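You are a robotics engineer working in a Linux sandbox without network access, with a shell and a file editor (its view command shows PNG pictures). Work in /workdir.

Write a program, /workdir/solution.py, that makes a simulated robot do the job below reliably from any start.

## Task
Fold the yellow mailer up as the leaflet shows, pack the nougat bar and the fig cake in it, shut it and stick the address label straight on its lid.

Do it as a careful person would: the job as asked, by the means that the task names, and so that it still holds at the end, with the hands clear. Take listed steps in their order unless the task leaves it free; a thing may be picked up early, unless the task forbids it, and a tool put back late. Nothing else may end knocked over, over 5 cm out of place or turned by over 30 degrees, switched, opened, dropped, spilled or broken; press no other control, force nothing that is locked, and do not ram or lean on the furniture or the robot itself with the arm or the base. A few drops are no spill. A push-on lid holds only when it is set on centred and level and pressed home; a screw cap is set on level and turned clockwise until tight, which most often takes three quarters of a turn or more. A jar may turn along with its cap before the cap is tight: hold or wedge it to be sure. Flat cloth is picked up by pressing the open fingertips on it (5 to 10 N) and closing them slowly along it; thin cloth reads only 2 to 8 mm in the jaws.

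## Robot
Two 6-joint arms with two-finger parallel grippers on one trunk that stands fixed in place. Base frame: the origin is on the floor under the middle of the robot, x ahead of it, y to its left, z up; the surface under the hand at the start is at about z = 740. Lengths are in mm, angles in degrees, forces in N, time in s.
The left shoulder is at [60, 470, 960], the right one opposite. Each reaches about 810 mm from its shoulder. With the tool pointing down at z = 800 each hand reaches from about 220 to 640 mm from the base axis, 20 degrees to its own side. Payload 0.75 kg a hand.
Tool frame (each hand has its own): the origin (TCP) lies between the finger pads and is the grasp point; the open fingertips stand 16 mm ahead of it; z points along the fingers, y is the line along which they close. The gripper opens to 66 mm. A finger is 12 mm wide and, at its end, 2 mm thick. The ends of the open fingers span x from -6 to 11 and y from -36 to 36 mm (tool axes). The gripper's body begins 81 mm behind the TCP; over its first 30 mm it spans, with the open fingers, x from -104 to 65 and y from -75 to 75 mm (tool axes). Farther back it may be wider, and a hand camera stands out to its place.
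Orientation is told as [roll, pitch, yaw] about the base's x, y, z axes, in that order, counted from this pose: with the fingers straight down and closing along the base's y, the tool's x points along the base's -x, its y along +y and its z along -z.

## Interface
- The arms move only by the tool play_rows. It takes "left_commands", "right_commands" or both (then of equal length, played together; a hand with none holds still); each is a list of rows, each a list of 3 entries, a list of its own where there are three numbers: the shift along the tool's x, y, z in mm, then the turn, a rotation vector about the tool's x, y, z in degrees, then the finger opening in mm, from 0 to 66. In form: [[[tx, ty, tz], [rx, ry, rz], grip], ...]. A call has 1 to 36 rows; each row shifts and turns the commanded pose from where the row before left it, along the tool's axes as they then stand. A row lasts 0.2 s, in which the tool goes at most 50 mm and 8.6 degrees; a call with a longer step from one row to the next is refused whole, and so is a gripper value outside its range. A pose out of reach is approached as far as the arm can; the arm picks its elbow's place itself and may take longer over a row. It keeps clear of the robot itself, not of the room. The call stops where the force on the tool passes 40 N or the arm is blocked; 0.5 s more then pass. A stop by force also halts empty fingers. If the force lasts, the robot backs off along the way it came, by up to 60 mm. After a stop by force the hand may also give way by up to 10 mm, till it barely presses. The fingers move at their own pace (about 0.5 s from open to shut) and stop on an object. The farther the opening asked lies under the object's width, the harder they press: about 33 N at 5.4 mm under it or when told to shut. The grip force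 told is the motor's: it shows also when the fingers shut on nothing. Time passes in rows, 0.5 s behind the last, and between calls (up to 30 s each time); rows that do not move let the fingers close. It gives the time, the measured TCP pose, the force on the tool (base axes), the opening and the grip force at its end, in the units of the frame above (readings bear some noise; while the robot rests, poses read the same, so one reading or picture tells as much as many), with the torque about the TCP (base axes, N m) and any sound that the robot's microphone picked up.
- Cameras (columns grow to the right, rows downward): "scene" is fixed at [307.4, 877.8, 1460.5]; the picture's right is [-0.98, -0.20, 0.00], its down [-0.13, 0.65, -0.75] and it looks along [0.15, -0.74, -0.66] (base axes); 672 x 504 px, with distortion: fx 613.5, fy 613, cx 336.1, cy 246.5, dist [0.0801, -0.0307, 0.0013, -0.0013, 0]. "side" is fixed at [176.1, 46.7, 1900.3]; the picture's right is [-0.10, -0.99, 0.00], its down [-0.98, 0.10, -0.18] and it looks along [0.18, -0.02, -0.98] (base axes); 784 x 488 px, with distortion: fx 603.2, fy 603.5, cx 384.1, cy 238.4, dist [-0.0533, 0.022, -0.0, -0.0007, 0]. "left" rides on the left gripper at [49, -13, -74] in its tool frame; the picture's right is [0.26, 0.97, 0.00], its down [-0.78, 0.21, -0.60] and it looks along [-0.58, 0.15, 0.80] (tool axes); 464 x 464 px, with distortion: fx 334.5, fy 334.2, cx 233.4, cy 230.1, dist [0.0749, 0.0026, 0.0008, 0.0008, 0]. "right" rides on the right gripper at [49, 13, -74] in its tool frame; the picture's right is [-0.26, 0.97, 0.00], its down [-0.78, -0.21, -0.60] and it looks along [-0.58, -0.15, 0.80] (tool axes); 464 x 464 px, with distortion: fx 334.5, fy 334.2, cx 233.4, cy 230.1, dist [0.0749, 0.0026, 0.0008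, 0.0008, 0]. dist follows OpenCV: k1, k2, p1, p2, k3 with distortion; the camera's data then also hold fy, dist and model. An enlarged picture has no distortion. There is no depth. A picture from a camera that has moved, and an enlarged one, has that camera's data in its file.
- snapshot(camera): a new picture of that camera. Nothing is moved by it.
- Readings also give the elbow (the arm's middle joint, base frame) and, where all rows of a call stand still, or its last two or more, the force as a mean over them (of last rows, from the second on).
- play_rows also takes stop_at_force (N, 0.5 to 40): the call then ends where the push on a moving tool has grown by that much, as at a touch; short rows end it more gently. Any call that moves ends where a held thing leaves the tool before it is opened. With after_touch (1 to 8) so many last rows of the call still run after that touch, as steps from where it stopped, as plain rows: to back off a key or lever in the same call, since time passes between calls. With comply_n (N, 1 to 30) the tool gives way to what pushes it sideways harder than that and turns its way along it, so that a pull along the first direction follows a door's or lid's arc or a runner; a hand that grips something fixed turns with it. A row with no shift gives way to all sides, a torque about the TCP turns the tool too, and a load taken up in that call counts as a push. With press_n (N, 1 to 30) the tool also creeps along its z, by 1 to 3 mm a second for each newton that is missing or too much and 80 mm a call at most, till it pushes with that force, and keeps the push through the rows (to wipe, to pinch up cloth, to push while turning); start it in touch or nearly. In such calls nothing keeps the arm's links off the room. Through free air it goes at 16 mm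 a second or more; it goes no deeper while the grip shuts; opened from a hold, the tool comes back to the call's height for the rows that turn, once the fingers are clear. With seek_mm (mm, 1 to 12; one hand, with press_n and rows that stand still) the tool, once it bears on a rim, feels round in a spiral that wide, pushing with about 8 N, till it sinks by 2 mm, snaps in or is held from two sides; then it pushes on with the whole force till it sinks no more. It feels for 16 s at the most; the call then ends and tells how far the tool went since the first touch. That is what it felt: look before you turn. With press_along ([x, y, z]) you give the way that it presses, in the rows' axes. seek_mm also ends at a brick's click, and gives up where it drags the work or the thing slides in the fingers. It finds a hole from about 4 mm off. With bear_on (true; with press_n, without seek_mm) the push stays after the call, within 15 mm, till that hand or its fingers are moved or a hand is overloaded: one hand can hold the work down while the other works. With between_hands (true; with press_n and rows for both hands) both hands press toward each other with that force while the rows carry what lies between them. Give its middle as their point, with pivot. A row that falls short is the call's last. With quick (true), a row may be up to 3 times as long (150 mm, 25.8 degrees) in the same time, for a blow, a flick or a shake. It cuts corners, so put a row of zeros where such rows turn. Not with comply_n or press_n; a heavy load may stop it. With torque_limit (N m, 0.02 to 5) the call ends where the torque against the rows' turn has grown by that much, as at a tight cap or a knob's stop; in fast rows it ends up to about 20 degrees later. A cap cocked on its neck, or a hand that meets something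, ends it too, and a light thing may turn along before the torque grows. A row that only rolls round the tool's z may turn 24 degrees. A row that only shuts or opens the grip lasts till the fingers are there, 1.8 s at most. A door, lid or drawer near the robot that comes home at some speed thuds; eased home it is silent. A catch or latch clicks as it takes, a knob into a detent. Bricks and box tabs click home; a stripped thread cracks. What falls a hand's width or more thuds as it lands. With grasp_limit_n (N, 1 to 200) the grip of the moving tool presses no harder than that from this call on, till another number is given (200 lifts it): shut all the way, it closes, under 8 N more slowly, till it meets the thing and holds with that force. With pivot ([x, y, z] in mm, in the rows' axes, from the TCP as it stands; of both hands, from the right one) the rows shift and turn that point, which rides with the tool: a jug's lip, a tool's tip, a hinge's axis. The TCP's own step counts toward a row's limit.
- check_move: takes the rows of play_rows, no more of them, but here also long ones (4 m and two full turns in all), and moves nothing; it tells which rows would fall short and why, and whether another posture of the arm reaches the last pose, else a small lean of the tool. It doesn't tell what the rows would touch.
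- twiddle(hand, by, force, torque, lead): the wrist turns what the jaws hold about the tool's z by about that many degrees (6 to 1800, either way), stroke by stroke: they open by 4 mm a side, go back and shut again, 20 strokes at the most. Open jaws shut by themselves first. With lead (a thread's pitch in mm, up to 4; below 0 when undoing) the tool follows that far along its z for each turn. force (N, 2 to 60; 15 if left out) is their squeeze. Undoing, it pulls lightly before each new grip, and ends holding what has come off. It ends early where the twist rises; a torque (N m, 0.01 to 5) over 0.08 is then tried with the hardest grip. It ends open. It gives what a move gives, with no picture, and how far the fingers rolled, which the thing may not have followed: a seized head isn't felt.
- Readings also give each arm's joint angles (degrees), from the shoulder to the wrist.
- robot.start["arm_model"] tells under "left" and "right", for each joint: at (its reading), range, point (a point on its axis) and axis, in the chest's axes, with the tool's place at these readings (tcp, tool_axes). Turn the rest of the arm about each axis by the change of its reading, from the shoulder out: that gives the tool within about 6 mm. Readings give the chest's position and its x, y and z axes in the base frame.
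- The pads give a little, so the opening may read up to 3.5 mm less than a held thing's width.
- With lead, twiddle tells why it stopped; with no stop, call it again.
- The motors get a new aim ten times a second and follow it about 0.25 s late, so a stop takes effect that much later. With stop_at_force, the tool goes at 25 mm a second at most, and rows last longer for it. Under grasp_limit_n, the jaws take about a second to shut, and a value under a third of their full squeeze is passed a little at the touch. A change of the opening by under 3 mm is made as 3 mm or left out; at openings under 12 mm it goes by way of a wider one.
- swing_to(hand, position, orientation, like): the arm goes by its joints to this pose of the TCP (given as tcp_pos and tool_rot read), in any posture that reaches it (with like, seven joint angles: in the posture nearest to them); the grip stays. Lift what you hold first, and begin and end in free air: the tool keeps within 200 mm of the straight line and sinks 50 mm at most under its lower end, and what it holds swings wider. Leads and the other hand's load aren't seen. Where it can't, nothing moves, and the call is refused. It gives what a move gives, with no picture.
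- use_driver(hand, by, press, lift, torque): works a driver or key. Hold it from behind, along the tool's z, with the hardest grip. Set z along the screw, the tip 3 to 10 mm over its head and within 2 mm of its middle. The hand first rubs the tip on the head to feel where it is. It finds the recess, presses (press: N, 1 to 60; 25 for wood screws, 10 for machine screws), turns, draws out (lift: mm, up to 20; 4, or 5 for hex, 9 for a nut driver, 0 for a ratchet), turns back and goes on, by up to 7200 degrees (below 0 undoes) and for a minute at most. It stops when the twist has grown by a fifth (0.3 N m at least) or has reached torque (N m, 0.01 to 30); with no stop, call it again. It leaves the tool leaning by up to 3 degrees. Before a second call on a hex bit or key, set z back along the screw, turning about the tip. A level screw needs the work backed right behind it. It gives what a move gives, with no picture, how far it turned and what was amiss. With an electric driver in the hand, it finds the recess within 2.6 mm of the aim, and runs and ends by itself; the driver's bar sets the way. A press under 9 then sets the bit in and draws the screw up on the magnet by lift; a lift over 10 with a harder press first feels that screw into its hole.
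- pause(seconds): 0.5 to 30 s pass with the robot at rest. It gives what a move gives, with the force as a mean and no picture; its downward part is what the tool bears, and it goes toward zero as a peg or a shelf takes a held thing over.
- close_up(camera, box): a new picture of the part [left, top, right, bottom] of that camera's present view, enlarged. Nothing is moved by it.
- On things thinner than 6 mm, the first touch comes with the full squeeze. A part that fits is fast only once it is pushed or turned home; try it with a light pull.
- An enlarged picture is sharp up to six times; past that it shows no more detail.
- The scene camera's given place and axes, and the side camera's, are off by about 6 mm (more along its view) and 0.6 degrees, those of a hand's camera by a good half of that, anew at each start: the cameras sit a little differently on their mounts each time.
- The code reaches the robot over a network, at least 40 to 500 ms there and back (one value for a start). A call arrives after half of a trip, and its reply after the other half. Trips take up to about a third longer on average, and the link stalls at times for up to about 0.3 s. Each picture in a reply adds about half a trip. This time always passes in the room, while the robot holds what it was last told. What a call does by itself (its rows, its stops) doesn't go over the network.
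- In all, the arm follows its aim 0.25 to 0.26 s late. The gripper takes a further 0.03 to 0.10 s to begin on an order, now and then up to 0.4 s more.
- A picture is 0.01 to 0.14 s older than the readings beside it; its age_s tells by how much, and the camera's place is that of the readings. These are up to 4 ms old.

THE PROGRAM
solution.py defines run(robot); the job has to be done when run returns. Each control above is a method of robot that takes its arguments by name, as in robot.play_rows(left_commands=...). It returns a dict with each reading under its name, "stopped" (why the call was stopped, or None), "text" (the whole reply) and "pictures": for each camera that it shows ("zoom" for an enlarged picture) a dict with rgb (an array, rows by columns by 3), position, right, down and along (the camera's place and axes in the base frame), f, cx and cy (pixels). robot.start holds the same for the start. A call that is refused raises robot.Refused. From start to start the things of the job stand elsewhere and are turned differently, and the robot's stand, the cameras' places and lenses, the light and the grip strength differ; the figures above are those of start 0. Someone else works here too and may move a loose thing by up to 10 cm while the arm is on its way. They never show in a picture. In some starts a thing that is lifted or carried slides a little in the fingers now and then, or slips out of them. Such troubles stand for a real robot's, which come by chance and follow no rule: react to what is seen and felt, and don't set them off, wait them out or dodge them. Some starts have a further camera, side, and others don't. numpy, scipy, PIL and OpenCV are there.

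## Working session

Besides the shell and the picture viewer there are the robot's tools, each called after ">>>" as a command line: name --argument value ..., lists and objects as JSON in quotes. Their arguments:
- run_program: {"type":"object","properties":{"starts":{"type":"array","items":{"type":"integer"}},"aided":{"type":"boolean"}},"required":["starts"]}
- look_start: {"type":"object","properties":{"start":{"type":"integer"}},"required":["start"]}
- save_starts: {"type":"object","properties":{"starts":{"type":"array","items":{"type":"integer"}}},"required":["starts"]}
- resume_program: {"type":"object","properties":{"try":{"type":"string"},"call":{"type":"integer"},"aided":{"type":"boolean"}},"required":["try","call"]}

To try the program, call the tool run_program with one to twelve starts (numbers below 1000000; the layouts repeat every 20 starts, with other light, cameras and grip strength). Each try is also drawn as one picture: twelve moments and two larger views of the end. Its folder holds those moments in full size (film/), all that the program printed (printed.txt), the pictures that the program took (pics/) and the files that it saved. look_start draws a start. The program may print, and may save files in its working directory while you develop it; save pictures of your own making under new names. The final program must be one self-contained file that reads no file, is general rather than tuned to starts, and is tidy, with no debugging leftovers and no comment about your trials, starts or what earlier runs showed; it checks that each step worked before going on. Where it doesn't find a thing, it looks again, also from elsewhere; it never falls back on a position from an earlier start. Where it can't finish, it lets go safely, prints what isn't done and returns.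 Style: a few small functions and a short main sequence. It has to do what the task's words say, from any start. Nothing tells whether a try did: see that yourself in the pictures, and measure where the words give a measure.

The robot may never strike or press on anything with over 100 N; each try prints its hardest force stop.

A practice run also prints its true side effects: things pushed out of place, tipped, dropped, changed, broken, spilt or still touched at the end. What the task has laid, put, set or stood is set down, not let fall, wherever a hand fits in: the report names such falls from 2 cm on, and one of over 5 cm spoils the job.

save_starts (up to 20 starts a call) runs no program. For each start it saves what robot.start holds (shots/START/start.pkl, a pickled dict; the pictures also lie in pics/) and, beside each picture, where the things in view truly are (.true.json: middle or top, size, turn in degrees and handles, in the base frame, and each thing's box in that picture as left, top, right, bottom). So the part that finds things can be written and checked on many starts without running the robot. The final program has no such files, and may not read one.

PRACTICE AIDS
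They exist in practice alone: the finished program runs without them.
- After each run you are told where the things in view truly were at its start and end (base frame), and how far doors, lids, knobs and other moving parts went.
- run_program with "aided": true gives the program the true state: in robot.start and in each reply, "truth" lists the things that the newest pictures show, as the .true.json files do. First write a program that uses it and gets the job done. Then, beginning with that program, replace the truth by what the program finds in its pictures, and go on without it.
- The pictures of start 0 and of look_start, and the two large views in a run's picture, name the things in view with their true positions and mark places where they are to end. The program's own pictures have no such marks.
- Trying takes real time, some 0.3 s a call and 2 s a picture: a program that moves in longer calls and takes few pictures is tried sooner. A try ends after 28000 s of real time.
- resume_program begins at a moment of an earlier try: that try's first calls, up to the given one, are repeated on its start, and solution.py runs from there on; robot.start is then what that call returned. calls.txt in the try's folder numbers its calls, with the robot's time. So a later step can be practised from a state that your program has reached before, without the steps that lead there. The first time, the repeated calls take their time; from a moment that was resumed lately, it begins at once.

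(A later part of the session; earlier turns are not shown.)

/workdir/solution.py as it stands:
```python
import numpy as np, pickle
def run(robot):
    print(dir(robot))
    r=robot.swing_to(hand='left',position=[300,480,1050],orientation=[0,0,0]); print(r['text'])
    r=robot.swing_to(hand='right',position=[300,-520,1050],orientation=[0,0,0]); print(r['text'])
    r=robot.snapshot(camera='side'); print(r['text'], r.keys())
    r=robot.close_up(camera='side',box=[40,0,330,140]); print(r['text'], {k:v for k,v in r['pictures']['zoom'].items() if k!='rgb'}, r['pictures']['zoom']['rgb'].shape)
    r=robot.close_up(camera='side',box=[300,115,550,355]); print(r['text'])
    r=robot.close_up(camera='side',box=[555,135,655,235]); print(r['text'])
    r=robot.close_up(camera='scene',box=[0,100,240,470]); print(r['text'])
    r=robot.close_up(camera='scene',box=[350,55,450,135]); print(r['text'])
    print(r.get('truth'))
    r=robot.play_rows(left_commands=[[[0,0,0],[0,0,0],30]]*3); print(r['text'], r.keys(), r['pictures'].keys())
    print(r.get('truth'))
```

View /workdir/runs/002_start0/pics/004_zoom.png

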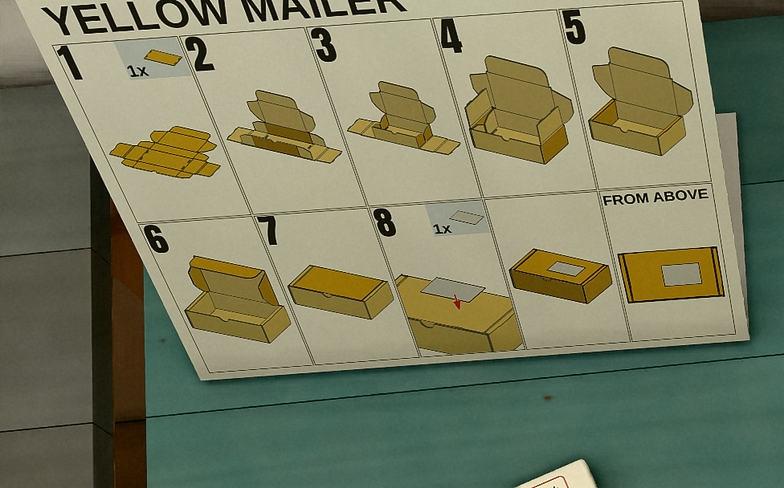

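View /workdir/runs/002_start0/pics/005_zoom.png

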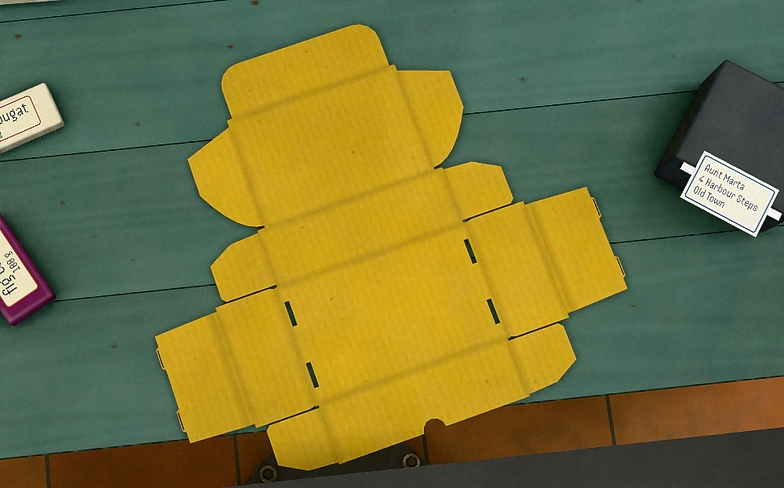

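View /workdir/runs/002_start0/pics/009_zoom.png

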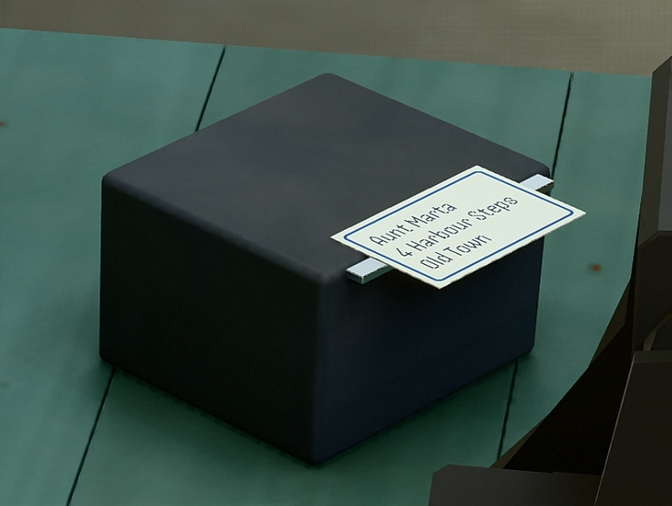

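```bash
cd /workdir; python3 -c "
import json,glob,numpy as np,collections
D=collections.defaultdict(list)
for s in range(20):
  for f in glob.glob(f'shots/{s}/pics/*.true.json'):
    t=json.load(open(f))['things']
    m=[x for x in t if x['name']=='yellow mailer']
    if not m: continue
    m=m[0]; c=np.array(m['centre']); a=np.radians(m['yaw'])
    ex=np.array([np.cos(a),np.sin(a),0]); ey=np.array([-np.sin(a),np.cos(a),0])
    L=lambda p:[(np.array(p)-c)@ex,(np.array(p)-c)@ey,p[2]]
    for x in t:
        if 'pivot' in x: D[x['name']].append(L(x['pivot'])+L(x['centre'])+(L(x['handles'][0]) if 'handles' in x else [0,0,0])+[np.array(x['axis'])@ex,np.array(x['axis'])@ey]+x['shut_open']+[x['now']])
        else: D[x['name']]
for k,v in D.items():
    if v: print(k[14:].ljust(20),len(v),np.round(np.mean(v,0),1).tolist())
    else: print(k)
"
mkdir -p dev; cat > dev/lib0.py <<'EOF'
import numpy as np, pickle, cv2
from scipy.spatial.transform import Rotation as Rot
R0=np.diag([-1.,1,-1])
def rpy2R(r): return Rot.from_euler('xyz',r,degrees=True).as_matrix()@R0
def R2rpy(R): return Rot.from_matrix(R@R0).as_euler('xyz',degrees=True).tolist()
def proj(p,X):
    d=np.array(X,float)-p['position']; z=d@p['along']
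    return np.array([p['cx']+p['f']*(d@p['right'])/z,p['cy']+p['f']*(d@p['down'])/z])
def zoom(robot,cam,X,half):
    p=robot.start['pictures'][cam]; c=proj(p,X); z=(np.array(X)-p['position'])@p['along']; h=half*p['f']/z
    H,W=p['rgb'].shape[:2]
    return robot.close_up(camera=cam,box=[float(max(0,c[0]-h*W/H)),float(max(0,c[1]-h)),float(min(W,c[0]+h*W/H)),float(min(H,c[1]+h))])
EOF
cat dev/lib0.py > solution.py; cat >> solution.py <<'EOF'
def run(robot):
    r=robot.swing_to(hand='right',position=[300,-520,1050],orientation=[0,0,0])
    # tool z along -y; x up / x along base x
    for name,R,g in [('a',np.array([[0,0,1],[-1,0,0],[0,-1,0]]).T,66),('b',np.array([[-1,0,0],[0,0,-1],[0,-1,0]]).T,66),('c',np.array([[-1,0,0],[0,0,-1],[0,-1,0]]).T,0),('d',np.array([[0,0,1],[-1,0,0],[0,-1,0]]).T,0)]:
        R=R.astype(float)
        print(np.linalg.det(R))
        r=robot.swing_to(hand='left',position=[400,-30,960],orientation=R2rpy(R))
        r=robot.play_rows(left_commands=[[[0,0,0],[0,0,0],g]]*5)
        print(name,r['left_tcp_pos'],r['left_tool_rot'],r['left_joint angles'])
        z=zoom(robot,'side',[400,60,960],110)
        pickle.dump((r,z),open(name+'.pkl','wb'))
    robot.snapshot(camera='left')
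EOF
```

```text
yellow mailer
nougat bar
yellow mailer inside
fig cake
address label
left inner wall      48 [-164.0, 0.0, 741.0, -193.1, -0.0, 741.0, -214.3, 0.1, 741.0, 0.0, 1.0, 90.0, 0.0, 0.0]
left wall top        56 [-157.1, 0.2, 741.0, -160.9, 0.2, 741.0, 0.0, 0.0, 0.0, 0.0, 1.0, 90.0, 0.0, 0.0]
right outer wall     68 [98.2, -0.1, 741.0, 128.0, -0.2, 741.0, 0.0, 0.0, 0.0, 0.0, -1.0, 90.0, 0.0, 0.0]
left outer wall      48 [-98.2, -0.1, 741.0, -128.0, -0.0, 741.0, 0.0, 0.0, 0.0, 0.0, 1.0, 90.0, 0.0, 0.0]
left back ear        60 [-95.0, 89.3, 741.0, -121.1, 87.0, 741.0, -141.8, 83.2, 741.0, -0.0, 1.0, 90.0, 0.0, 0.0]
right wall top       60 [157.3, -0.1, 741.0, 160.8, -0.1, 741.0, 0.0, 0.0, 0.0, 0.0, -1.0, 90.0, 0.0, 0.0]
right front ear      64 [94.9, -89.3, 741.0, 121.1, -87.3, 741.0, 142.0, -83.4, 741.0, 0.0, -1.0, 90.0, 0.0, 0.0]
front wall           52 [-0.0, -59.1, 741.0, -0.1, -88.2, 741.0, 0.0, 0.0, 0.0, -1.0, 0.0, 90.0, 0.0, 0.0]
right back ear       76 [94.9, 89.2, 741.0, 121.1, 87.1, 741.0, 141.8, 83.3, 741.0, 0.0, -1.0, 90.0, 0.0, 0.0]
back wall            80 [0.1, 59.0, 741.0, 0.0, 88.7, 741.0, 0.0, 0.0, 0.0, 1.0, -0.0, 90.0, 0.0, 0.0]
right inner wall     44 [164.0, -0.3, 741.0, 193.0, -0.4, 741.0, 214.3, -0.4, 741.0, -0.0, -1.0, 90.0, 0.0, 0.0]
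left lid wing        32 [-86.9, 173.7, 741.0, -108.4, 176.6, 741.0, -128.9, 189.0, 741.0, 0.0, 1.0, 90.0, 0.0, 0.0]
label feeder
lid                  56 [0.1, 117.9, 741.0, 0.1, 175.4, 741.0, 0.0, 0.0, 0.0, 1.0, -0.0, 90.0, 0.0, 0.0]
tuck flap            24 [-0.0, 232.5, 741.0, -0.0, 258.9, 741.0, -0.1, 276.8, 741.0, 1.0, 0.0, 90.0, 0.0, 0.0]
left front ear       44 [-95.0, -89.1, 741.0, -121.3, -87.0, 741.0, -142.2, -83.0, 741.0, 0.0, 1.0, 90.0, 0.0, 0.0]
right lid wing       52 [86.9, 173.8, 741.0, 108.8, 176.6, 741.0, 129.0, 188.9, 741.0, -0.0, -1.0, 90.0, 0.0, 0.0]
leaflet
```

>>> run_program --starts '[0]'

```text
start 0: the program ran to its end; ended at 20 s after 14 calls; force stops 0; side effects: none; picture: runs/003_start0/film.png
truly, at the start (base frame, mm): yellow mailer middle [324.0, -52.0, 741.0], turned -77.0 degrees; nougat bar middle [542.0, 318.0, 748.0], turned -71.0 degrees; yellow mailer inside top [328.0, -51.0, 743.0], turned -77.0 degrees; fig cake middle [403.0, 312.0, 749.0], turned 29.0 degrees; address label middle [391.0, -365.0, 816.0], turned -125.0 degrees; yellow mailer left inner wall middle [279.0, 136.0, 741.0], turned to 0.0 degrees (shut 90.0, open 0.0); yellow mailer left wall top middle [287.0, 105.0, 741.0], turned to 0.0 degrees (shut 90.0, open 0.0); yellow mailer right outer wall middle [353.0, -176.0, 741.0], turned to -0.0 degrees (shut 90.0, open 0.0); yellow mailer left outer wall middle [294.0, 73.0, 741.0], turned to -0.0 degrees (shut 90.0, open 0.0); yellow mailer left back ear middle [381.0, 86.0, 741.0], turned to 0.0 degrees (shut 90.0, open 0.0); yellow mailer right wall top middle [361.0, -208.0, 741.0], turned to 0.0 degrees (shut 90.0, open 0.0); yellow mailer right front ear middle [267.0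, -190.0, 741.0], turned to -0.0 degrees (shut 90.0, open 0.0); yellow mailer front wall middle [238.0, -72.0, 741.0], turned to 0.0 degrees (shut 90.0, open 0.0); yellow mailer right back ear middle [436.0, -149.0, 741.0], turned to 0.0 degrees (shut 90.0, open 0.0); yellow mailer back wall middle [410.0, -31.0, 741.0], turned to -0.0 degrees (shut 90.0, open 0.0); yellow mailer right inner wall middle [368.0, -240.0, 741.0], turned to 0.0 degrees (shut 90.0, open 0.0)
truly, at the end (base frame, mm): yellow mailer middle [324.0, -52.0, 741.0], turned -77.0 degrees; nougat bar middle [542.0, 318.0, 748.0], turned -71.0 degrees; yellow mailer inside top [328.0, -51.0, 743.0], turned -77.0 degrees; fig cake middle [403.0, 312.0, 749.0], turned 29.0 degrees; address label middle [391.0, -365.0, 816.0], turned -125.0 degrees; yellow mailer back wall middle [410.0, -31.0, 741.0], turned to -0.0 degrees (shut 90.0, open 0.0); yellow mailer lid middle [494.0, -11.0, 741.0], turned to -0.0 degrees (shut 90.0, open 0.0); yellow mailer left back ear middle [381.0, 86.0, 741.0], turned to 0.0 degrees (shut 90.0, open 0.0); yellow mailer right back ear middle [436.0, -149.0, 741.0], turned to 0.0 degrees (shut 90.0, open 0.0); yellow mailer left outer wall middle [294.0, 73.0, 741.0], turned to -0.0 degrees (shut 90.0, open 0.0); yellow mailer left lid wing middle [470.0, 95.0, 741.0], turned to 0.0 degrees (shut 90.0, open 0.0); yellow mailer right outer wall middle [353.0, -176.0, 741.0], turned to -0.0 degrees (shut 90.0, open 0.0); yellow mailer right lid wing middle [521.0, -117.0, 741.0], turned to 0.0 degrees (shut 90.0, open 0.0); yellow mailer front wall middle [238.0, -72.0, 741.0], turned to 0.0 degrees (shut 90.0, open 0.0); yellow mailer left wall top middle [287.0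, 105.0, 741.0], turned to 0.0 degrees (shut 90.0, open 0.0); yellow mailer right wall top middle [361.0, -208.0, 741.0], turned to 0.0 degrees (shut 90.0, open 0.0)
truly, parts that move: yellow mailer left inner wall turns from 90 (shut) to 0 (open) degrees: 0 at the start, 0 to 0 on the way, 0 at the end; yellow mailer left wall top turns from 90 (shut) to 0 (open) degrees: 0 at the start, 0 to 0 on the way, 0 at the end; yellow mailer right outer wall turns from 90 (shut) to 0 (open) degrees: -0 at the start, -0 to -0 on the way, -0 at the end; yellow mailer left outer wall turns from 90 (shut) to 0 (open) degrees: -0 at the start, -0 to -0 on the way, -0 at the end; yellow mailer left back ear turns from 90 (shut) to 0 (open) degrees: 0 at the start, 0 to 0 on the way, 0 at the end; yellow mailer right wall top turns from 90 (shut) to 0 (open) degrees: 0 at the start, 0 to 0 on the way, 0 at the end; yellow mailer right front ear turns from 90 (shut) to 0 (open) degrees: -0 at the start, -0 to -0 on the way, -0 at the end; yellow mailer front wall turns from 90 (shut) to 0 (open) degrees: 0 at the start, 0 to 0 on the way, 0 at the end
1.0
a [398.5, -30.5, 954.9] [50.6, 89.5, 140.3] [41.5, 38.3, 0.0, 94.3, 120.5, 60.7, 39.7]
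1.0
b [398.7, -30.2, 952.4] [-89.3, 0.8, -0.1] [41.5, 38.3, 0.0, 94.4, 120.4, 60.4, -49.9]
1.0
c [398.8, -29.9, 951.9] [-89.3, 0.8, -0.1] [41.5, 38.4, 0.0, 94.4, 120.4, 60.5, -49.9]
1.0
d [398.8, -29.9, 950.7] [25.7, 88.9, 115.5] [41.5, 38.4, 0.0, 94.4, 120.2, 60.4, 39.7]
```

```bash
cd /workdir; ls runs/003_start0 runs/003_start0/pics; python3 -c "
import cv2,glob,numpy as np
f=sorted(glob.glob('runs/003_start0/pics/*zoom.png'))
a=[cv2.imread(x)[:, 60:700] for x in f]
a=[((x/255.)**0.5*255).astype('uint8') for x in a]
cv2.imwrite('tmp/a.png',np.vstack([np.hstack(a[:2]),np.hstack(a[2:])]))
"
```

```text
runs/003_start0:
a.pkl
b.pkl
c.pkl
calls.txt
d.pkl
film
film.png
pics
printed.txt
solution.py

runs/003_start0/pics:
000_left.json
000_left.png
000_right.json
000_right.png
000_scene.json
000_scene.png
000_side.json
000_side.png
005_zoom.json
005_zoom.png
009_zoom.json
009_zoom.png
012_zoom.json
012_zoom.png
016_zoom.json
016_zoom.png
017_left.json
017_left.png
```

View /workdir/tmp/a.png

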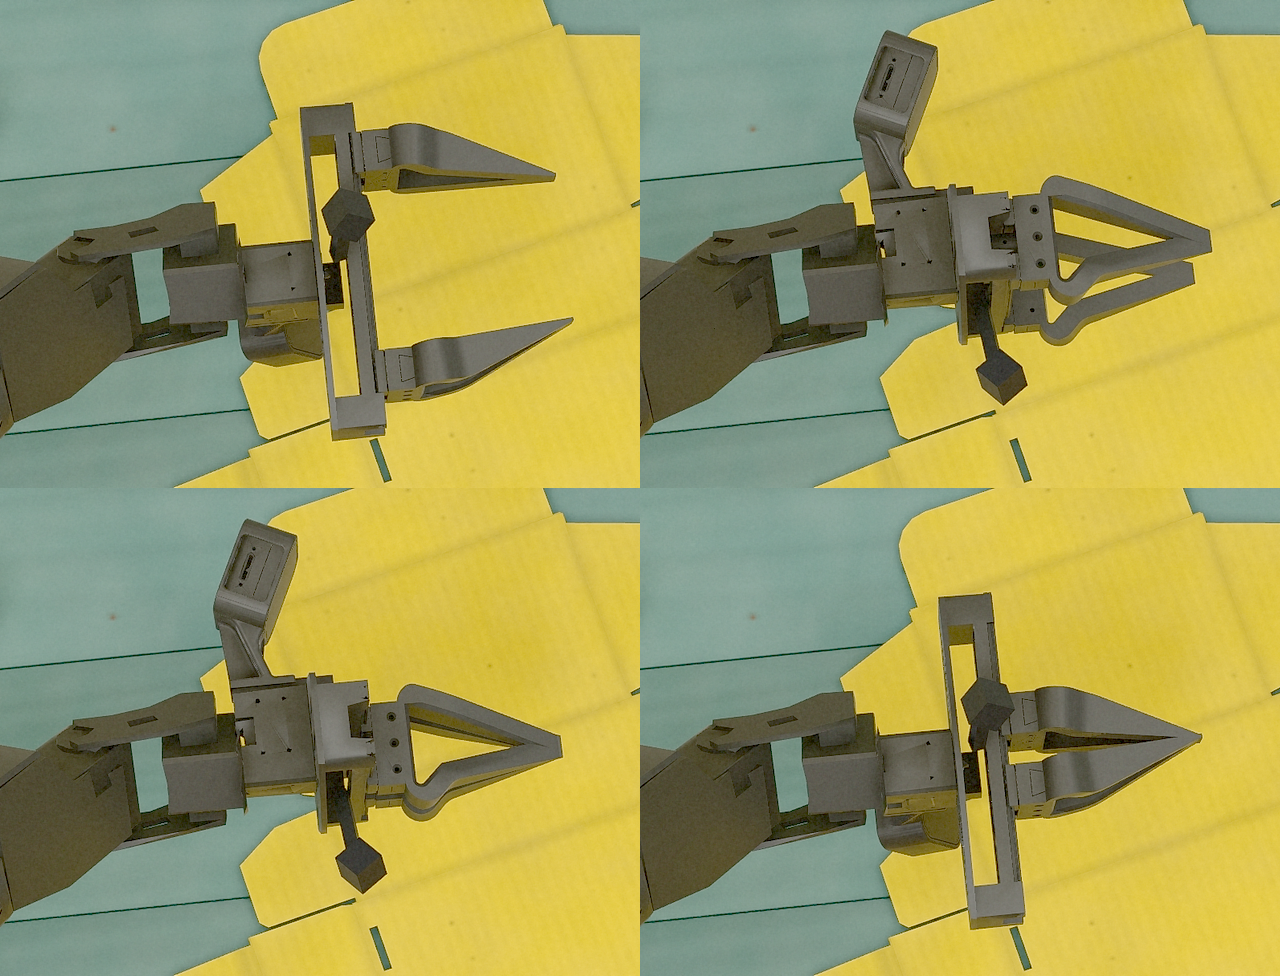

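```bash
cd /workdir; cat > tmp/rect.py <<'EOF'
import cv2,json,numpy as np
im=cv2.imread('runs/002_start0/pics/005_zoom.png'); p=json.load(open('runs/002_start0/pics/005_zoom.json'))
s=2.5
X,Y=np.meshgrid(np.arange(-240,240,1/s),np.arange(300,-130,-1/s))
a=np.radians(-76.8)
W=np.stack([324+X*np.cos(a)-Y*np.sin(a),-52+X*np.sin(a)+Y*np.cos(a),0*X+742.5],-1)-p['position']
z=W@p['along']; u=p['cx']+p['f']*(W@p['right'])/z; v=p['cy']+p['f']*(W@p['down'])/z
o=cv2.remap(im,u.astype('f'),v.astype('f'),cv2.INTER_CUBIC)
cv2.imwrite('tmp/a.png',o)
hsv=cv2.cvtColor(o,cv2.COLOR_BGR2HSV)
m=((o[...,2].astype(int)-o[...,0])>75).astype('uint8')
c,h=cv2.findContours(m,cv2.RETR_LIST,cv2.CHAIN_APPROX_NONE)
for k in sorted(c,key=cv2.contourArea)[::-1][:5]:
    q=cv2.approxPolyDP(k,2.0,True)[:,0]
    print([(round(float(x/s-240),1),round(float(300-y/s),1)) for x,y in q])
EOF
python3 tmp/rect.py
```

```text
[(215.6, 50.8), (214.0, 52.4), (153.6, 54.8), (152.4, 58.0), (150.0, 59.2), (102.0, 59.2), (92.0, 57.6), (90.0, 59.2), (90.8, 60.4), (140.8, 61.2), (144.0, 64.8), (144.4, 67.2), (144.0, 97.6), (141.6, 100.0), (118.0, 112.4), (92.8, 113.6), (88.4, 116.4), (82.0, 117.6), (82.8, 119.2), (90.0, 120.4), (98.4, 124.8), (108.4, 133.6), (118.4, 146.4), (130.0, 166.0), (130.0, 206.0), (84.0, 222.4), (81.2, 224.4), (80.4, 230.0), (75.6, 232.0), (75.2, 262.4), (74.0, 268.4), (68.4, 276.8), (61.6, 281.2), (53.6, 282.8), (-68.0, 282.0), (-74.0, 280.8), (-81.2, 276.8), (-87.6, 268.0), (-89.2, 260.4), (-89.2, 231.2), (-94.4, 228.4), (-94.4, 223.6), (-97.6, 221.2), (-143.2, 204.0), (-142.8, 165.2), (-138.8, 157.6), (-126.4, 138.8), (-116.8, 128.4), (-109.6, 122.8), (-100.0, 118.4), (-94.8, 118.0), (-93.6, 116.4), (-100.0, 115.2), (-102.8, 112.4), (-130.0, 110.4), (-154.4, 96.8), (-154.8, 62.4), (-150.0, 58.4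), (-101.6, 59.2), (-100.8, 57.6), (-104.0, 55.6), (-110.0, 57.6), (-161.2, 56.8), (-163.2, 55.6), (-164.4, 52.4), (-225.2, 49.2), (-226.0, 39.2), (-228.8, 35.6), (-227.2, 33.6), (-228.4, 31.6), (-227.2, 30.8), (-228.4, 28.8), (-227.2, 28.0), (-228.4, 25.6), (-227.2, 25.2), (-228.4, 22.4), (-227.2, 20.0), (-228.4, 19.6), (-228.4, 17.6), (-226.0, 15.2), (-225.6, -22.8), (-228.0, -25.6), (-226.8, -27.2), (-226.8, -34.8), (-228.0, -35.6), (-226.4, -36.0), (-226.4, -42.0), (-228.0, -44.4), (-225.2, -48.0), (-225.2, -53.2), (-226.8, -56.4), (-227.2, -54.4), (-240.0, -52.8), (-240.0, -76.4), (-238.8, -76.8), (-240.0, -78.4), (-238.8, -78.4), (-237.2, -75.6), (-235.6, -75.6), (-238.0, -74.0), (-236.4, -73.6), (-235.2, -70.4), (-231.2, -67.6), (-231.6, -65.6), (-230.0, -65.6), (-228.0, -62.8), (-228.4, -61.6), (-226.4, -60.4), (-226.4, -56.8), (-224.0, -58.0), (-212.4, -58.8), (-211.2, -58.0), (-164.4, -59.6), (-160.8, -64.0), (-112.0, -64.0), (-102.8, -62.4), (-100.0, -63.6), (-101.2, -65.6), (-148.8, -65.6), (-154.0, -70.0), (-154.8, -73.2), (-153.6, -103.2), (-130.4, -116.4), (-102.4, -118.4), (-98.8, -120.8), (-18.8, -120.8), (-14.8, -120.0), (-13.2, -114.8), (-10.8, -113.2), (-12.0, -116.8), (-10.8, -117.2), (-11.6, -118.8), (-9.6, -120.8), (-8.4, -129.6), (98.4, -129.6), (76.4, -125.2), (62.4, -120.4), (88.8, -119.6), (93.2, -117.2), (120.4, -115.2), (145.6, -100.8), (145.6, -69.2), (144.4, -66.4), (140.4, -63.2), (92.0, -64.0), (92.0, -61.2), (101.2, -62.4), (152.8, -61.6), (154.4, -57.6), (216.0, -53.6), (216.4, -44.0), (219.2, -40.4), (217.6, -39.6), (218.8, -38.0), (217.6, -37.6), (218.8, -32.4), (217.2, -32.8), (218.8, -30.8), (217.6, -30.0), (218.8, -28.0), (217.2, -28.0), (218.8, -25.6), (217.6, -23.6), (218.8, -22.8), (216.0, -18.4), (215.6, 12.8), (216.0, 18.4), (218.4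, 20.8), (218.4, 22.0), (217.2, 22.0), (218.0, 23.6), (216.8, 24.0), (218.0, 25.6), (216.8, 26.8), (218.0, 28.8), (216.8, 30.0), (216.8, 32.8), (218.0, 34.0), (216.8, 34.4), (218.0, 36.4), (216.8, 38.0), (218.4, 38.8), (215.6, 43.2)]
[(-221.6, -65.6), (-219.6, -66.4), (-220.0, -69.2), (-218.8, -70.0), (-218.4, -73.2), (-215.6, -74.4), (-215.2, -73.6), (-214.8, -75.6), (-209.2, -77.2), (-208.8, -79.6), (-206.4, -80.4), (-207.6, -78.0), (-204.4, -78.0), (-204.4, -82.0), (-202.8, -83.2), (-198.4, -78.8), (-199.2, -75.2), (-196.0, -74.0), (-198.0, -73.6), (-199.2, -71.6), (-198.0, -70.8), (-195.2, -72.0), (-194.0, -70.0), (-193.6, -72.0), (-192.0, -72.8), (-193.2, -69.6), (-190.4, -70.4), (-187.6, -64.4), (-198.4, -62.4), (-197.2, -66.4), (-196.0, -65.2), (-197.2, -63.6), (-193.2, -66.0), (-198.4, -68.0), (-199.6, -69.6), (-201.2, -68.4), (-200.0, -66.0), (-201.2, -65.6), (-202.4, -67.6), (-204.0, -64.8), (-203.2, -62.8), (-199.6, -62.8), (-203.6, -60.0), (-220.4, -59.2), (-221.2, -60.0), (-219.6, -61.6), (-219.6, -65.2)]
[(-240.0, -80.4), (-238.8, -81.6), (-240.0, -82.8), (-240.0, -93.6), (-238.0, -94.8), (-240.0, -95.2), (-212.0, -104.8), (-212.0, -103.2), (-209.6, -103.6), (-209.6, -102.4), (-211.6, -102.4), (-213.6, -104.0), (-220.8, -101.2), (-217.6, -97.6), (-216.0, -98.4), (-217.6, -100.4), (-214.4, -100.0), (-213.2, -102.0), (-213.6, -100.8), (-210.4, -98.8), (-211.2, -96.0), (-209.2, -94.4), (-210.0, -92.8), (-212.0, -94.8), (-211.6, -93.6), (-214.0, -93.2), (-216.0, -89.6), (-217.6, -91.6), (-220.8, -89.2), (-221.2, -91.6), (-223.6, -89.6), (-227.6, -91.6), (-229.2, -89.2), (-230.8, -91.2), (-232.8, -91.2), (-232.0, -92.4), (-233.2, -94.8), (-235.6, -94.4), (-233.2, -92.8), (-236.0, -92.4), (-236.8, -93.6), (-236.4, -91.2), (-238.8, -90.8), (-238.8, -87.6), (-237.6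, -85.6), (-238.0, -83.2), (-236.4, -82.0)]
[(-97.6, -21.6), (-94.0, -22.4), (-93.6, -44.0), (-94.8, -46.8), (-98.8, -45.6), (-98.8, -22.8)]
[(-98.0, 40.4), (-94.4, 39.6), (-94.8, 15.6), (-98.4, 15.6), (-99.2, 18.0), (-99.2, 39.6)]
```

View /workdir/tmp/a.png

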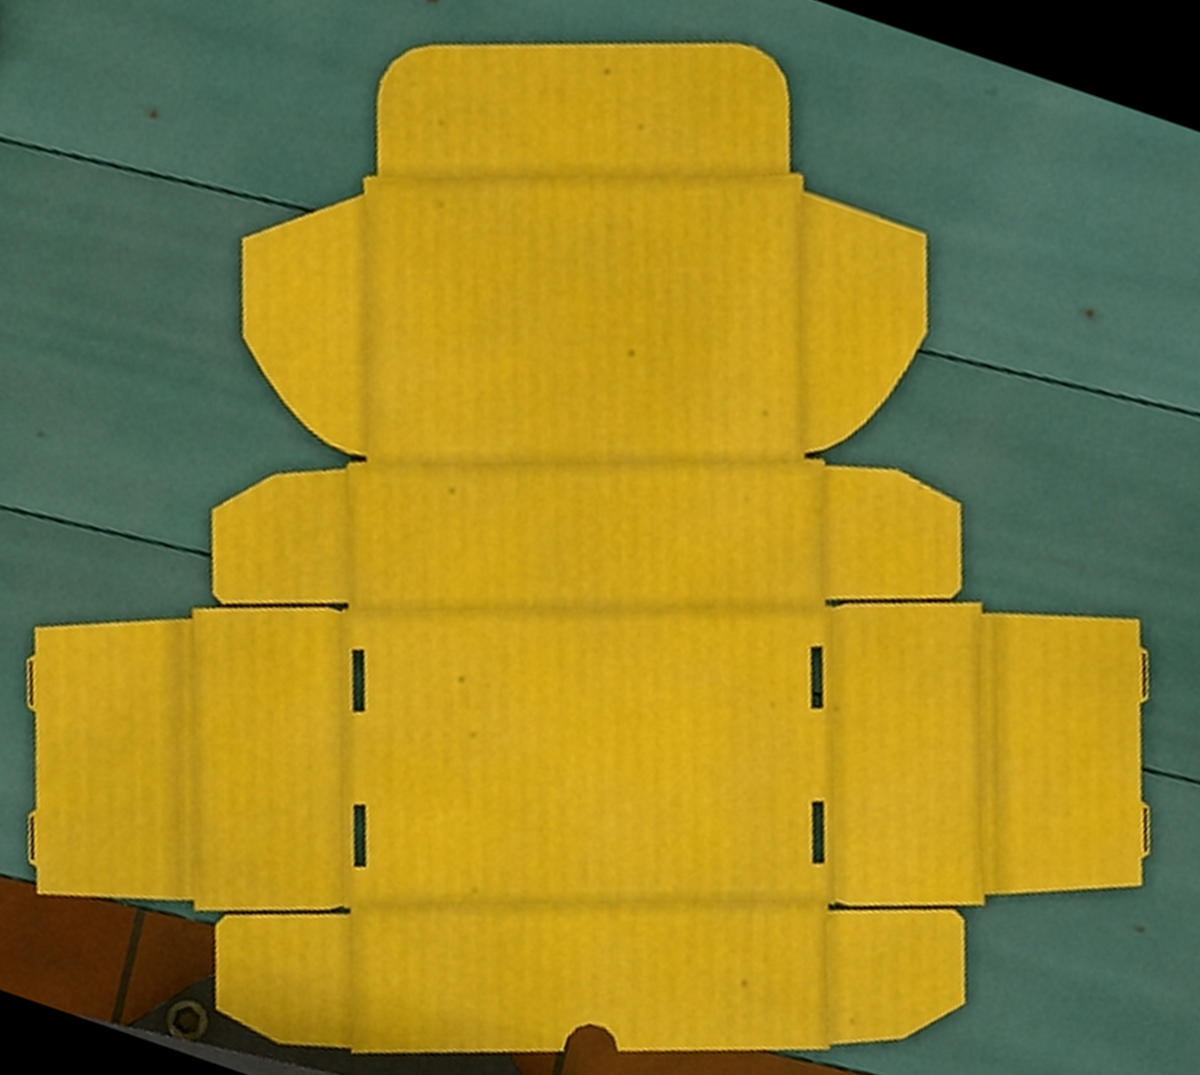

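```bash
cd /workdir
cat > dev/motion.py <<'EOF'
import numpy as np, pickle, cv2
from scipy.spatial.transform import Rotation as Rot
R0=np.diag([-1.,1,-1])
HANDS=('left','right')
def rpy2R(r): return Rot.from_euler('xyz',r,degrees=True).as_matrix()@R0
def R2rpy(R): return Rot.from_matrix(R@R0).as_euler('xyz',degrees=True).tolist()
def rv(v): return Rot.from_rotvec(np.array(v,float),degrees=True).as_matrix()
def logR(R): return Rot.from_matrix(R).as_rotvec(degrees=True)
def unit(v): v=np.array(v,float); return v/np.linalg.norm(v)
def T(p,R):
    M=np.eye(4); M[:3,:3]=R; M[:3,3]=p; return M
def frame(z,y=None,x=None):
    z=unit(z)
    if y is not None:
        x=unit(np.cross(y,z)); y=np.cross(z,x)
    else:
        y=unit(np.cross(z,x)); x=np.cross(y,z)
    return np.array([x,y,z]).T
class Bot:
    def __init__(s,robot):
        s.robot=robot; s.r=robot.start; s.log=[]
        s.cmd={h:s.read(h) for h in HANDS}
        s.grip={h:s.r[h+'_width'] for h in HANDS}
    def read(s,h): return T(s.r[h+'_tcp_pos'],rpy2R(s.r[h+'_tool_rot']))
    def swing(s,h,M,**k):
        s.r=s.robot.swing_to(hand=h,position=[float(v) for v in M[:3,3]],orientation=R2rpy(M[:3,:3]),**k); s.cmd[h]=M.copy(); return s.r
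    def play(s,paths,**k):
        """paths: hand -> list of (pose, grip), one per row"""
        n=len(next(iter(paths.values())))
        for i in range(0,n,36):
            a={}
            for h,P in paths.items():
                rows=[]
                for M,g in P[i:i+36]:
                    D=np.linalg.inv(s.cmd[h])@M
                    rows.append([D[:3,3].tolist(),logR(D[:3,:3]).tolist(),float(g)]); s.cmd[h]=M.copy(); s.grip[h]=g
                a[h+'_commands']=rows
            s.r=s.robot.play_rows(**a,**k)
            if s.r['stopped']:
                print('STOPPED',s.r['stopped']); break
        return s.r
    def go(s,step=40,turn=8,wait=0,kw={},**tg):
        """tg: hand -> pose | (pose,grip) | list of these"""
        W={}
        for h,v in tg.items():
            v=v if isinstance(v,list) else [v]; g=s.grip[h]; W[h]=[(s.cmd[h],g)]
            for w in v:
                if isinstance(w,tuple): w,g=w
                W[h].append((w,g))
        n=max(len(w) for w in W.values())
        for w in W.values(): w+= [w[-1]]*(n-len(w))
        P={h:[] for h in W}
        for i in range(1,n):
            k=1
            for w in W.values():
                A,B=w[i-1][0],w[i][0]
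                k=max(k,int(np.ceil(max(np.linalg.norm(B[:3,3]-A[:3,3])/step,np.linalg.norm(logR(A[:3,:3].T@B[:3,:3]))/turn))))
            for h,w in W.items():
                A,B=w[i-1][0],w[i][0]; d=logR(A[:3,:3].T@B[:3,:3])
                for j in range(1,k+1): P[h].append((T(A[:3,3]+(B[:3,3]-A[:3,3])*j/k,A[:3,:3]@rv(d*j/k)),w[i][1]))
        for h in P: P[h]+=[P[h][-1]]*wait
        return s.play(P,**kw)
    def show(s,h,tag=''):
        M=s.read(h); C=s.cmd[h]
        print(tag,h[0],'t',s.r['time'],'cmd',C[:3,3].round(1),'err',(M[:3,3]-C[:3,3]).round(1),'rot',logR(M[:3,:3]@C[:3,:3].T).round(1),'F',s.r.get(h+'_mean force',s.r[h+'_force']),'w',s.r[h+'_width'])
    def snap(s,cam,tag=''):
        r=s.robot.snapshot(camera=cam); p=r['pictures'][cam]
        s.log.append(dict(tag=tag,cam=cam,pic=p,r={k:v for k,v in s.r.items() if k not in('pictures','text')},truth=r.get('truth'),cmd={h:s.cmd[h].copy() for h in HANDS}))
        return p
    def zoom(s,cam,X,half,tag=''):
        p=s.robot.start['pictures'][cam]; d=np.array(X,float)-p['position']; z=d@p['along']; h=half*p['f']/z
        c=p['cx']+p['f']*(d@p['right'])/z,p['cy']+p['f']*(d@p['down'])/z
        H,W=p['rgb'].shape[:2]
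        r=s.robot.close_up(camera=cam,box=[float(max(0,c[0]-h*W/H)),float(max(0,c[1]-h)),float(min(W,c[0]+h*W/H)),float(min(H,c[1]+h))])
        s.log.append(dict(tag=tag,cam=cam+'zoom',pic=r['pictures']['zoom'],r={k:v for k,v in s.r.items() if k not in('pictures','text')},truth=r.get('truth'),cmd={h:s.cmd[h].copy() for h in HANDS}))
        return r
    def save(s): pickle.dump((s.robot.start,s.log),open('log.pkl','wb'))
EOF
cat dev/motion.py > solution.py; cat >> solution.py <<'EOF'
def run(robot):
    b=Bot(robot)
    try:
        park={'left':T([300,430,1000],R0),'right':T([300,-430,1000],R0)}
        rng=np.random.default_rng(1)
        for h,sg in (('left',1),('right',-1)):
            o='right' if h=='left' else 'left'
            b.go(**{o:park[o]})
            for i in range(14):
                tilt=[0,0,20,35,50,30,30,10,45,0,25,40,15,0][i]; az=[0,0,0,0,0,50,-40,90,20,0,-20,30,-60,0][i]; roll=[0,90,45,0,90,-45,90,-90,-90,135,0,45,90,0][i]
                d=rv([0,0,sg*az])@np.array([0.3,-sg,0]); d=unit(d)
                z=np.cos(np.radians(tilt))*np.array([0,0,-1])+np.sin(np.radians(tilt))*d
                R=frame(z,x=-d)@rv([0,0,roll*sg])
                look=R@np.array([-0.58,0.15*sg,0.8])
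                p=np.array([350,sg*90,830+60*(i%3)])+rng.normal(0,15,3)*[1,1,0]
                if look[2]>-0.3: R=R@rv([0,0,90])
                b.go(**{h:T(p,R)},wait=2); b.show(h,i); print(b.r[h+'_joint angles'])
                b.snap(h)
            b.go(**{h:T([330,sg*60,850],R0)})
            for i in range(4):
                b.go(**{h:b.cmd[h]}); b.show(h,'still')
            b.go(**{h:(T([330,sg*60,780],R0),0)},wait=3); b.show(h,'above')
            for z in range(768,735,-4):
                b.go(**{h:T([330,sg*60,z],R0)},wait=3); b.show(h,'press')
            b.snap(h)
            b.go(**{h:(T([330,sg*60,850],R0),66)},wait=3); b.show(h,'up')
    finally: b.save()
EOF
```

```text
(no output)
```

>>> run_program --starts '[11]' --aided true

```text
start 11: the program ran to its end; ended at 134 s after 92 calls; force stops 0; side effects: none; picture: runs/004_start11/film.png
truly, at the start (base frame, mm): yellow mailer middle [333.0, -6.0, 741.0], turned -96.0 degrees; nougat bar middle [501.0, 412.0, 748.0], turned 69.0 degrees; yellow mailer inside top [337.0, -7.0, 743.0], turned -96.0 degrees; fig cake middle [291.0, 330.0, 749.0], turned 147.0 degrees; address label middle [477.0, -396.0, 816.0], turned -68.0 degrees; yellow mailer left inner wall middle [353.0, 186.0, 741.0], turned to 0.0 degrees (shut 90.0, open 0.0); yellow mailer left wall top middle [349.0, 154.0, 741.0], turned to 0.0 degrees (shut 90.0, open 0.0); yellow mailer left outer wall middle [346.0, 121.0, 741.0], turned to -0.0 degrees (shut 90.0, open 0.0); yellow mailer left back ear middle [432.0, 105.0, 741.0], turned to 0.0 degrees (shut 90.0, open 0.0); yellow mailer right outer wall middle [319.0, -134.0, 741.0], turned to -0.0 degrees (shut 90.0, open 0.0); yellow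 mailer right wall top middle [316.0, -166.0, 741.0], turned to 0.0 degrees (shut 90.0, open 0.0); yellow mailer right back ear middle [407.0, -136.0, 741.0], turned to 0.0 degrees (shut 90.0, open 0.0); yellow mailer left front ear middle [258.0, 123.0, 741.0], turned to -0.0 degrees (shut 90.0, open 0.0); yellow mailer right inner wall middle [313.0, -198.0, 741.0], turned to 0.0 degrees (shut 90.0, open 0.0); yellow mailer right front ear middle [233.0, -118.0, 741.0], turned to -0.0 degrees (shut 90.0, open 0.0); yellow mailer back wall middle [421.0, -16.0, 741.0], turned to -0.0 degrees (shut 90.0, open 0.0)
truly, at the end (base frame, mm): yellow mailer middle [333.0, -6.0, 741.0], turned -96.0 degrees; nougat bar middle [501.0, 412.0, 748.0], turned 69.0 degrees; yellow mailer inside top [337.0, -7.0, 743.0], turned -96.0 degrees; fig cake middle [291.0, 330.0, 749.0], turned 147.0 degrees; address label middle [477.0, -396.0, 816.0], turned -68.0 degrees; yellow mailer right outer wall middle [319.0, -134.0, 741.0], turned to -0.0 degrees (shut 90.0, open 0.0); yellow mailer right wall top middle [316.0, -166.0, 741.0], turned to 0.0 degrees (shut 90.0, open 0.0); yellow mailer right inner wall middle [313.0, -198.0, 741.0], turned to 0.0 degrees (shut 90.0, open 0.0); yellow mailer right back ear middle [407.0, -136.0, 741.0], turned to 0.0 degrees (shut 90.0, open 0.0); yellow mailer right front ear middle [233.0, -118.0, 741.0], turned to -0.0 degrees (shut 90.0, open 0.0); yellow mailer back wall middle [421.0, -16.0, 741.0], turned to -0.0 degrees (shut 90.0, open 0.0); yellow mailer front wall middle [245.0, 3.0, 741.0], turned to 0.0 degrees (shut 90.0, open 0.0); yellow mailer right lid wing middle [497.0, -133.0, 741.0], turned to 0.0 degrees (shut 90.0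, open 0.0); yellow mailer lid middle [507.0, -25.0, 741.0], turned to -0.0 degrees (shut 90.0, open 0.0); yellow mailer left outer wall middle [346.0, 121.0, 741.0], turned to -0.0 degrees (shut 90.0, open 0.0); yellow mailer left back ear middle [432.0, 105.0, 741.0], turned to 0.0 degrees (shut 90.0, open 0.0)
truly, parts that move: yellow mailer left inner wall turns from 90 (shut) to 0 (open) degrees: 0 at the start, 0 to 0 on the way, 0 at the end; yellow mailer left wall top turns from 90 (shut) to 0 (open) degrees: 0 at the start, 0 to 0 on the way, 0 at the end; yellow mailer left outer wall turns from 90 (shut) to 0 (open) degrees: -0 at the start, -0 to -0 on the way, -0 at the end; yellow mailer left back ear turns from 90 (shut) to 0 (open) degrees: 0 at the start, 0 to 0 on the way, 0 at the end; yellow mailer right outer wall turns from 90 (shut) to 0 (open) degrees: -0 at the start, -0 to -0 on the way, -0 at the end; yellow mailer right wall top turns from 90 (shut) to 0 (open) degrees: 0 at the start, 0 to 0 on the way, 0 at the end; yellow mailer right back ear turns from 90 (shut) to 0 (open) degrees: 0 at the start, 0 to 0 on the way, 0 at the end; yellow mailer left front ear turns from 90 (shut) to 0 (open) degrees: -0 at the start, -0 to -0 on the way, -0 at the end
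1.8]
9 r t 103.8 cmd [353.8 -71.6 830. ] err [ 14.1 -71.4  46.2] rot [-21.5 -25.9  34.6] F [-4.98, -8.35, 1.05] w 66.0
[60.7, 23.3, 0.0, 100.9, 140.2, -58.0, 19.1]
10 r t 108.0 cmd [337.8 -78.7 890. ] err [ -8.6 -65.6  25. ] rot [-22.7 -24.9  35.1] F [5.85, 9.3, -1.0] w 66.0
[54.2, 10.0, 0.0, 107.2, 169.7, -50.4, 107.2]
11 r t 110.8 cmd [363.4 -95.2 950. ] err [-33.7 -38.6  17.6] rot [-29.9 -26.7  52.5] F [6.8, 7.9, 0.3] w 66.0
[53.2, -3.2, 0.0, 120.3, 170.3, -25.8, 175.5]
12 r t 111.9 cmd [348.3 -96.7 830. ] err [-18.6 -36.6 137.6] rot [  25.6   41.4 -147. ] F [5.8, 9.0, 0.2] w 66.0
[53.2, -3.2, 0.0, 120.5, 170.4, -25.3, 175.5]
13 r t 112.9 cmd [ 352.9 -114.5  890. ] err [-23.6 -22.3  75.7] rot [ 29.7 -21.8 -11.5] F [2.6, 5.8, -3.3] w 66.0
[52.3, -3.3, 0.0, 120.5, 173.8, -26.2, 175.5]
still r t 114.7 cmd [330. -60. 850.] err [ -0.2 -76.9 116.5] rot [ 12.1 -36.6  57.9] F [-0.17, 1.41, -5.61] w 66.0
still r t 115.6 cmd [330. -60. 850.] err [  0.2 -77.  116.9] rot [ 12.2 -36.7  57.8] F [0.24, 1.21, -5.04] w 66.0
still r t 116.4 cmd [330. -60. 850.] err [  0.3 -76.9 117.2] rot [ 12.2 -36.7  57.8] F [0.22, 1.54, -4.28] w 66.0
still r t 117.2 cmd [330. -60. 850.] err [  0.5 -77.  117.4] rot [ 12.2 -36.7  57.8] F [0.46, 1.76, -3.68] w 66.0
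above r t 118.9 cmd [330. -60. 780.] err [ 28.5 -45.8 140.6] rot [ 12.4 -37.6  58.5] F [-5.15, -6.17, 0.96] w 0.0
press r t 120.3 cmd [330. -60. 768.] err [ 32.9 -39.5 143.7] rot [ 12.4 -37.6  58.7] F [-4.44, -6.55, 1.31] w 0.0
press r t 121.8 cmd [330. -60. 764.] err [ 34.7 -37.8 144.7] rot [ 12.5 -37.6  58.6] F [-5.14, -7.27, 1.64] w 0.0
press r t 123.2 cmd [330. -60. 760.] err [ 36.3 -35.7 145.8] rot [ 12.5 -37.6  58.6] F [-4.56, -7.29, 1.84] w 0.0
press r t 124.7 cmd [330. -60. 756.] err [ 37.9 -33.8 146.3] rot [ 12.5 -37.6  58.8] F [-4.87, -7.17, 1.8] w 0.0
press r t 126.1 cmd [330. -60. 752.] err [ 39.8 -32.3 147.3] rot [ 12.5 -37.5  58.7] F [-4.95, -6.8, 1.59] w 0.0
press r t 127.6 cmd [330. -60. 748.] err [ 41.2 -30.9 148.3] rot [ 12.5 -37.6  58.8] F [-4.61, -7.36, 2.2] w 0.0
press r t 129.0 cmd [330. -60. 744.] err [ 43.  -28.4 148.8] rot [ 12.5 -37.6  58.9] F [-4.38, -7.48, 2.13] w 0.0
press r t 130.5 cmd [330. -60. 740.] err [ 45.2 -26.7 150. ] rot [ 12.5 -37.7  58.9] F [-4.18, -6.79, 2.36] w 0.0
press r t 131.9 cmd [330. -60. 736.] err [ 46.7 -25.  150.3] rot [ 12.3 -37.6  59. ] F [-4.38, -7.3, 2.51] w 0.0
up r t 133.9 cmd [330. -60. 850.] err [  3.7 -74.9 119.3] rot [ 12.3 -37.   57.6] F [6.53, 7.16, -1.5] w 66.0
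```

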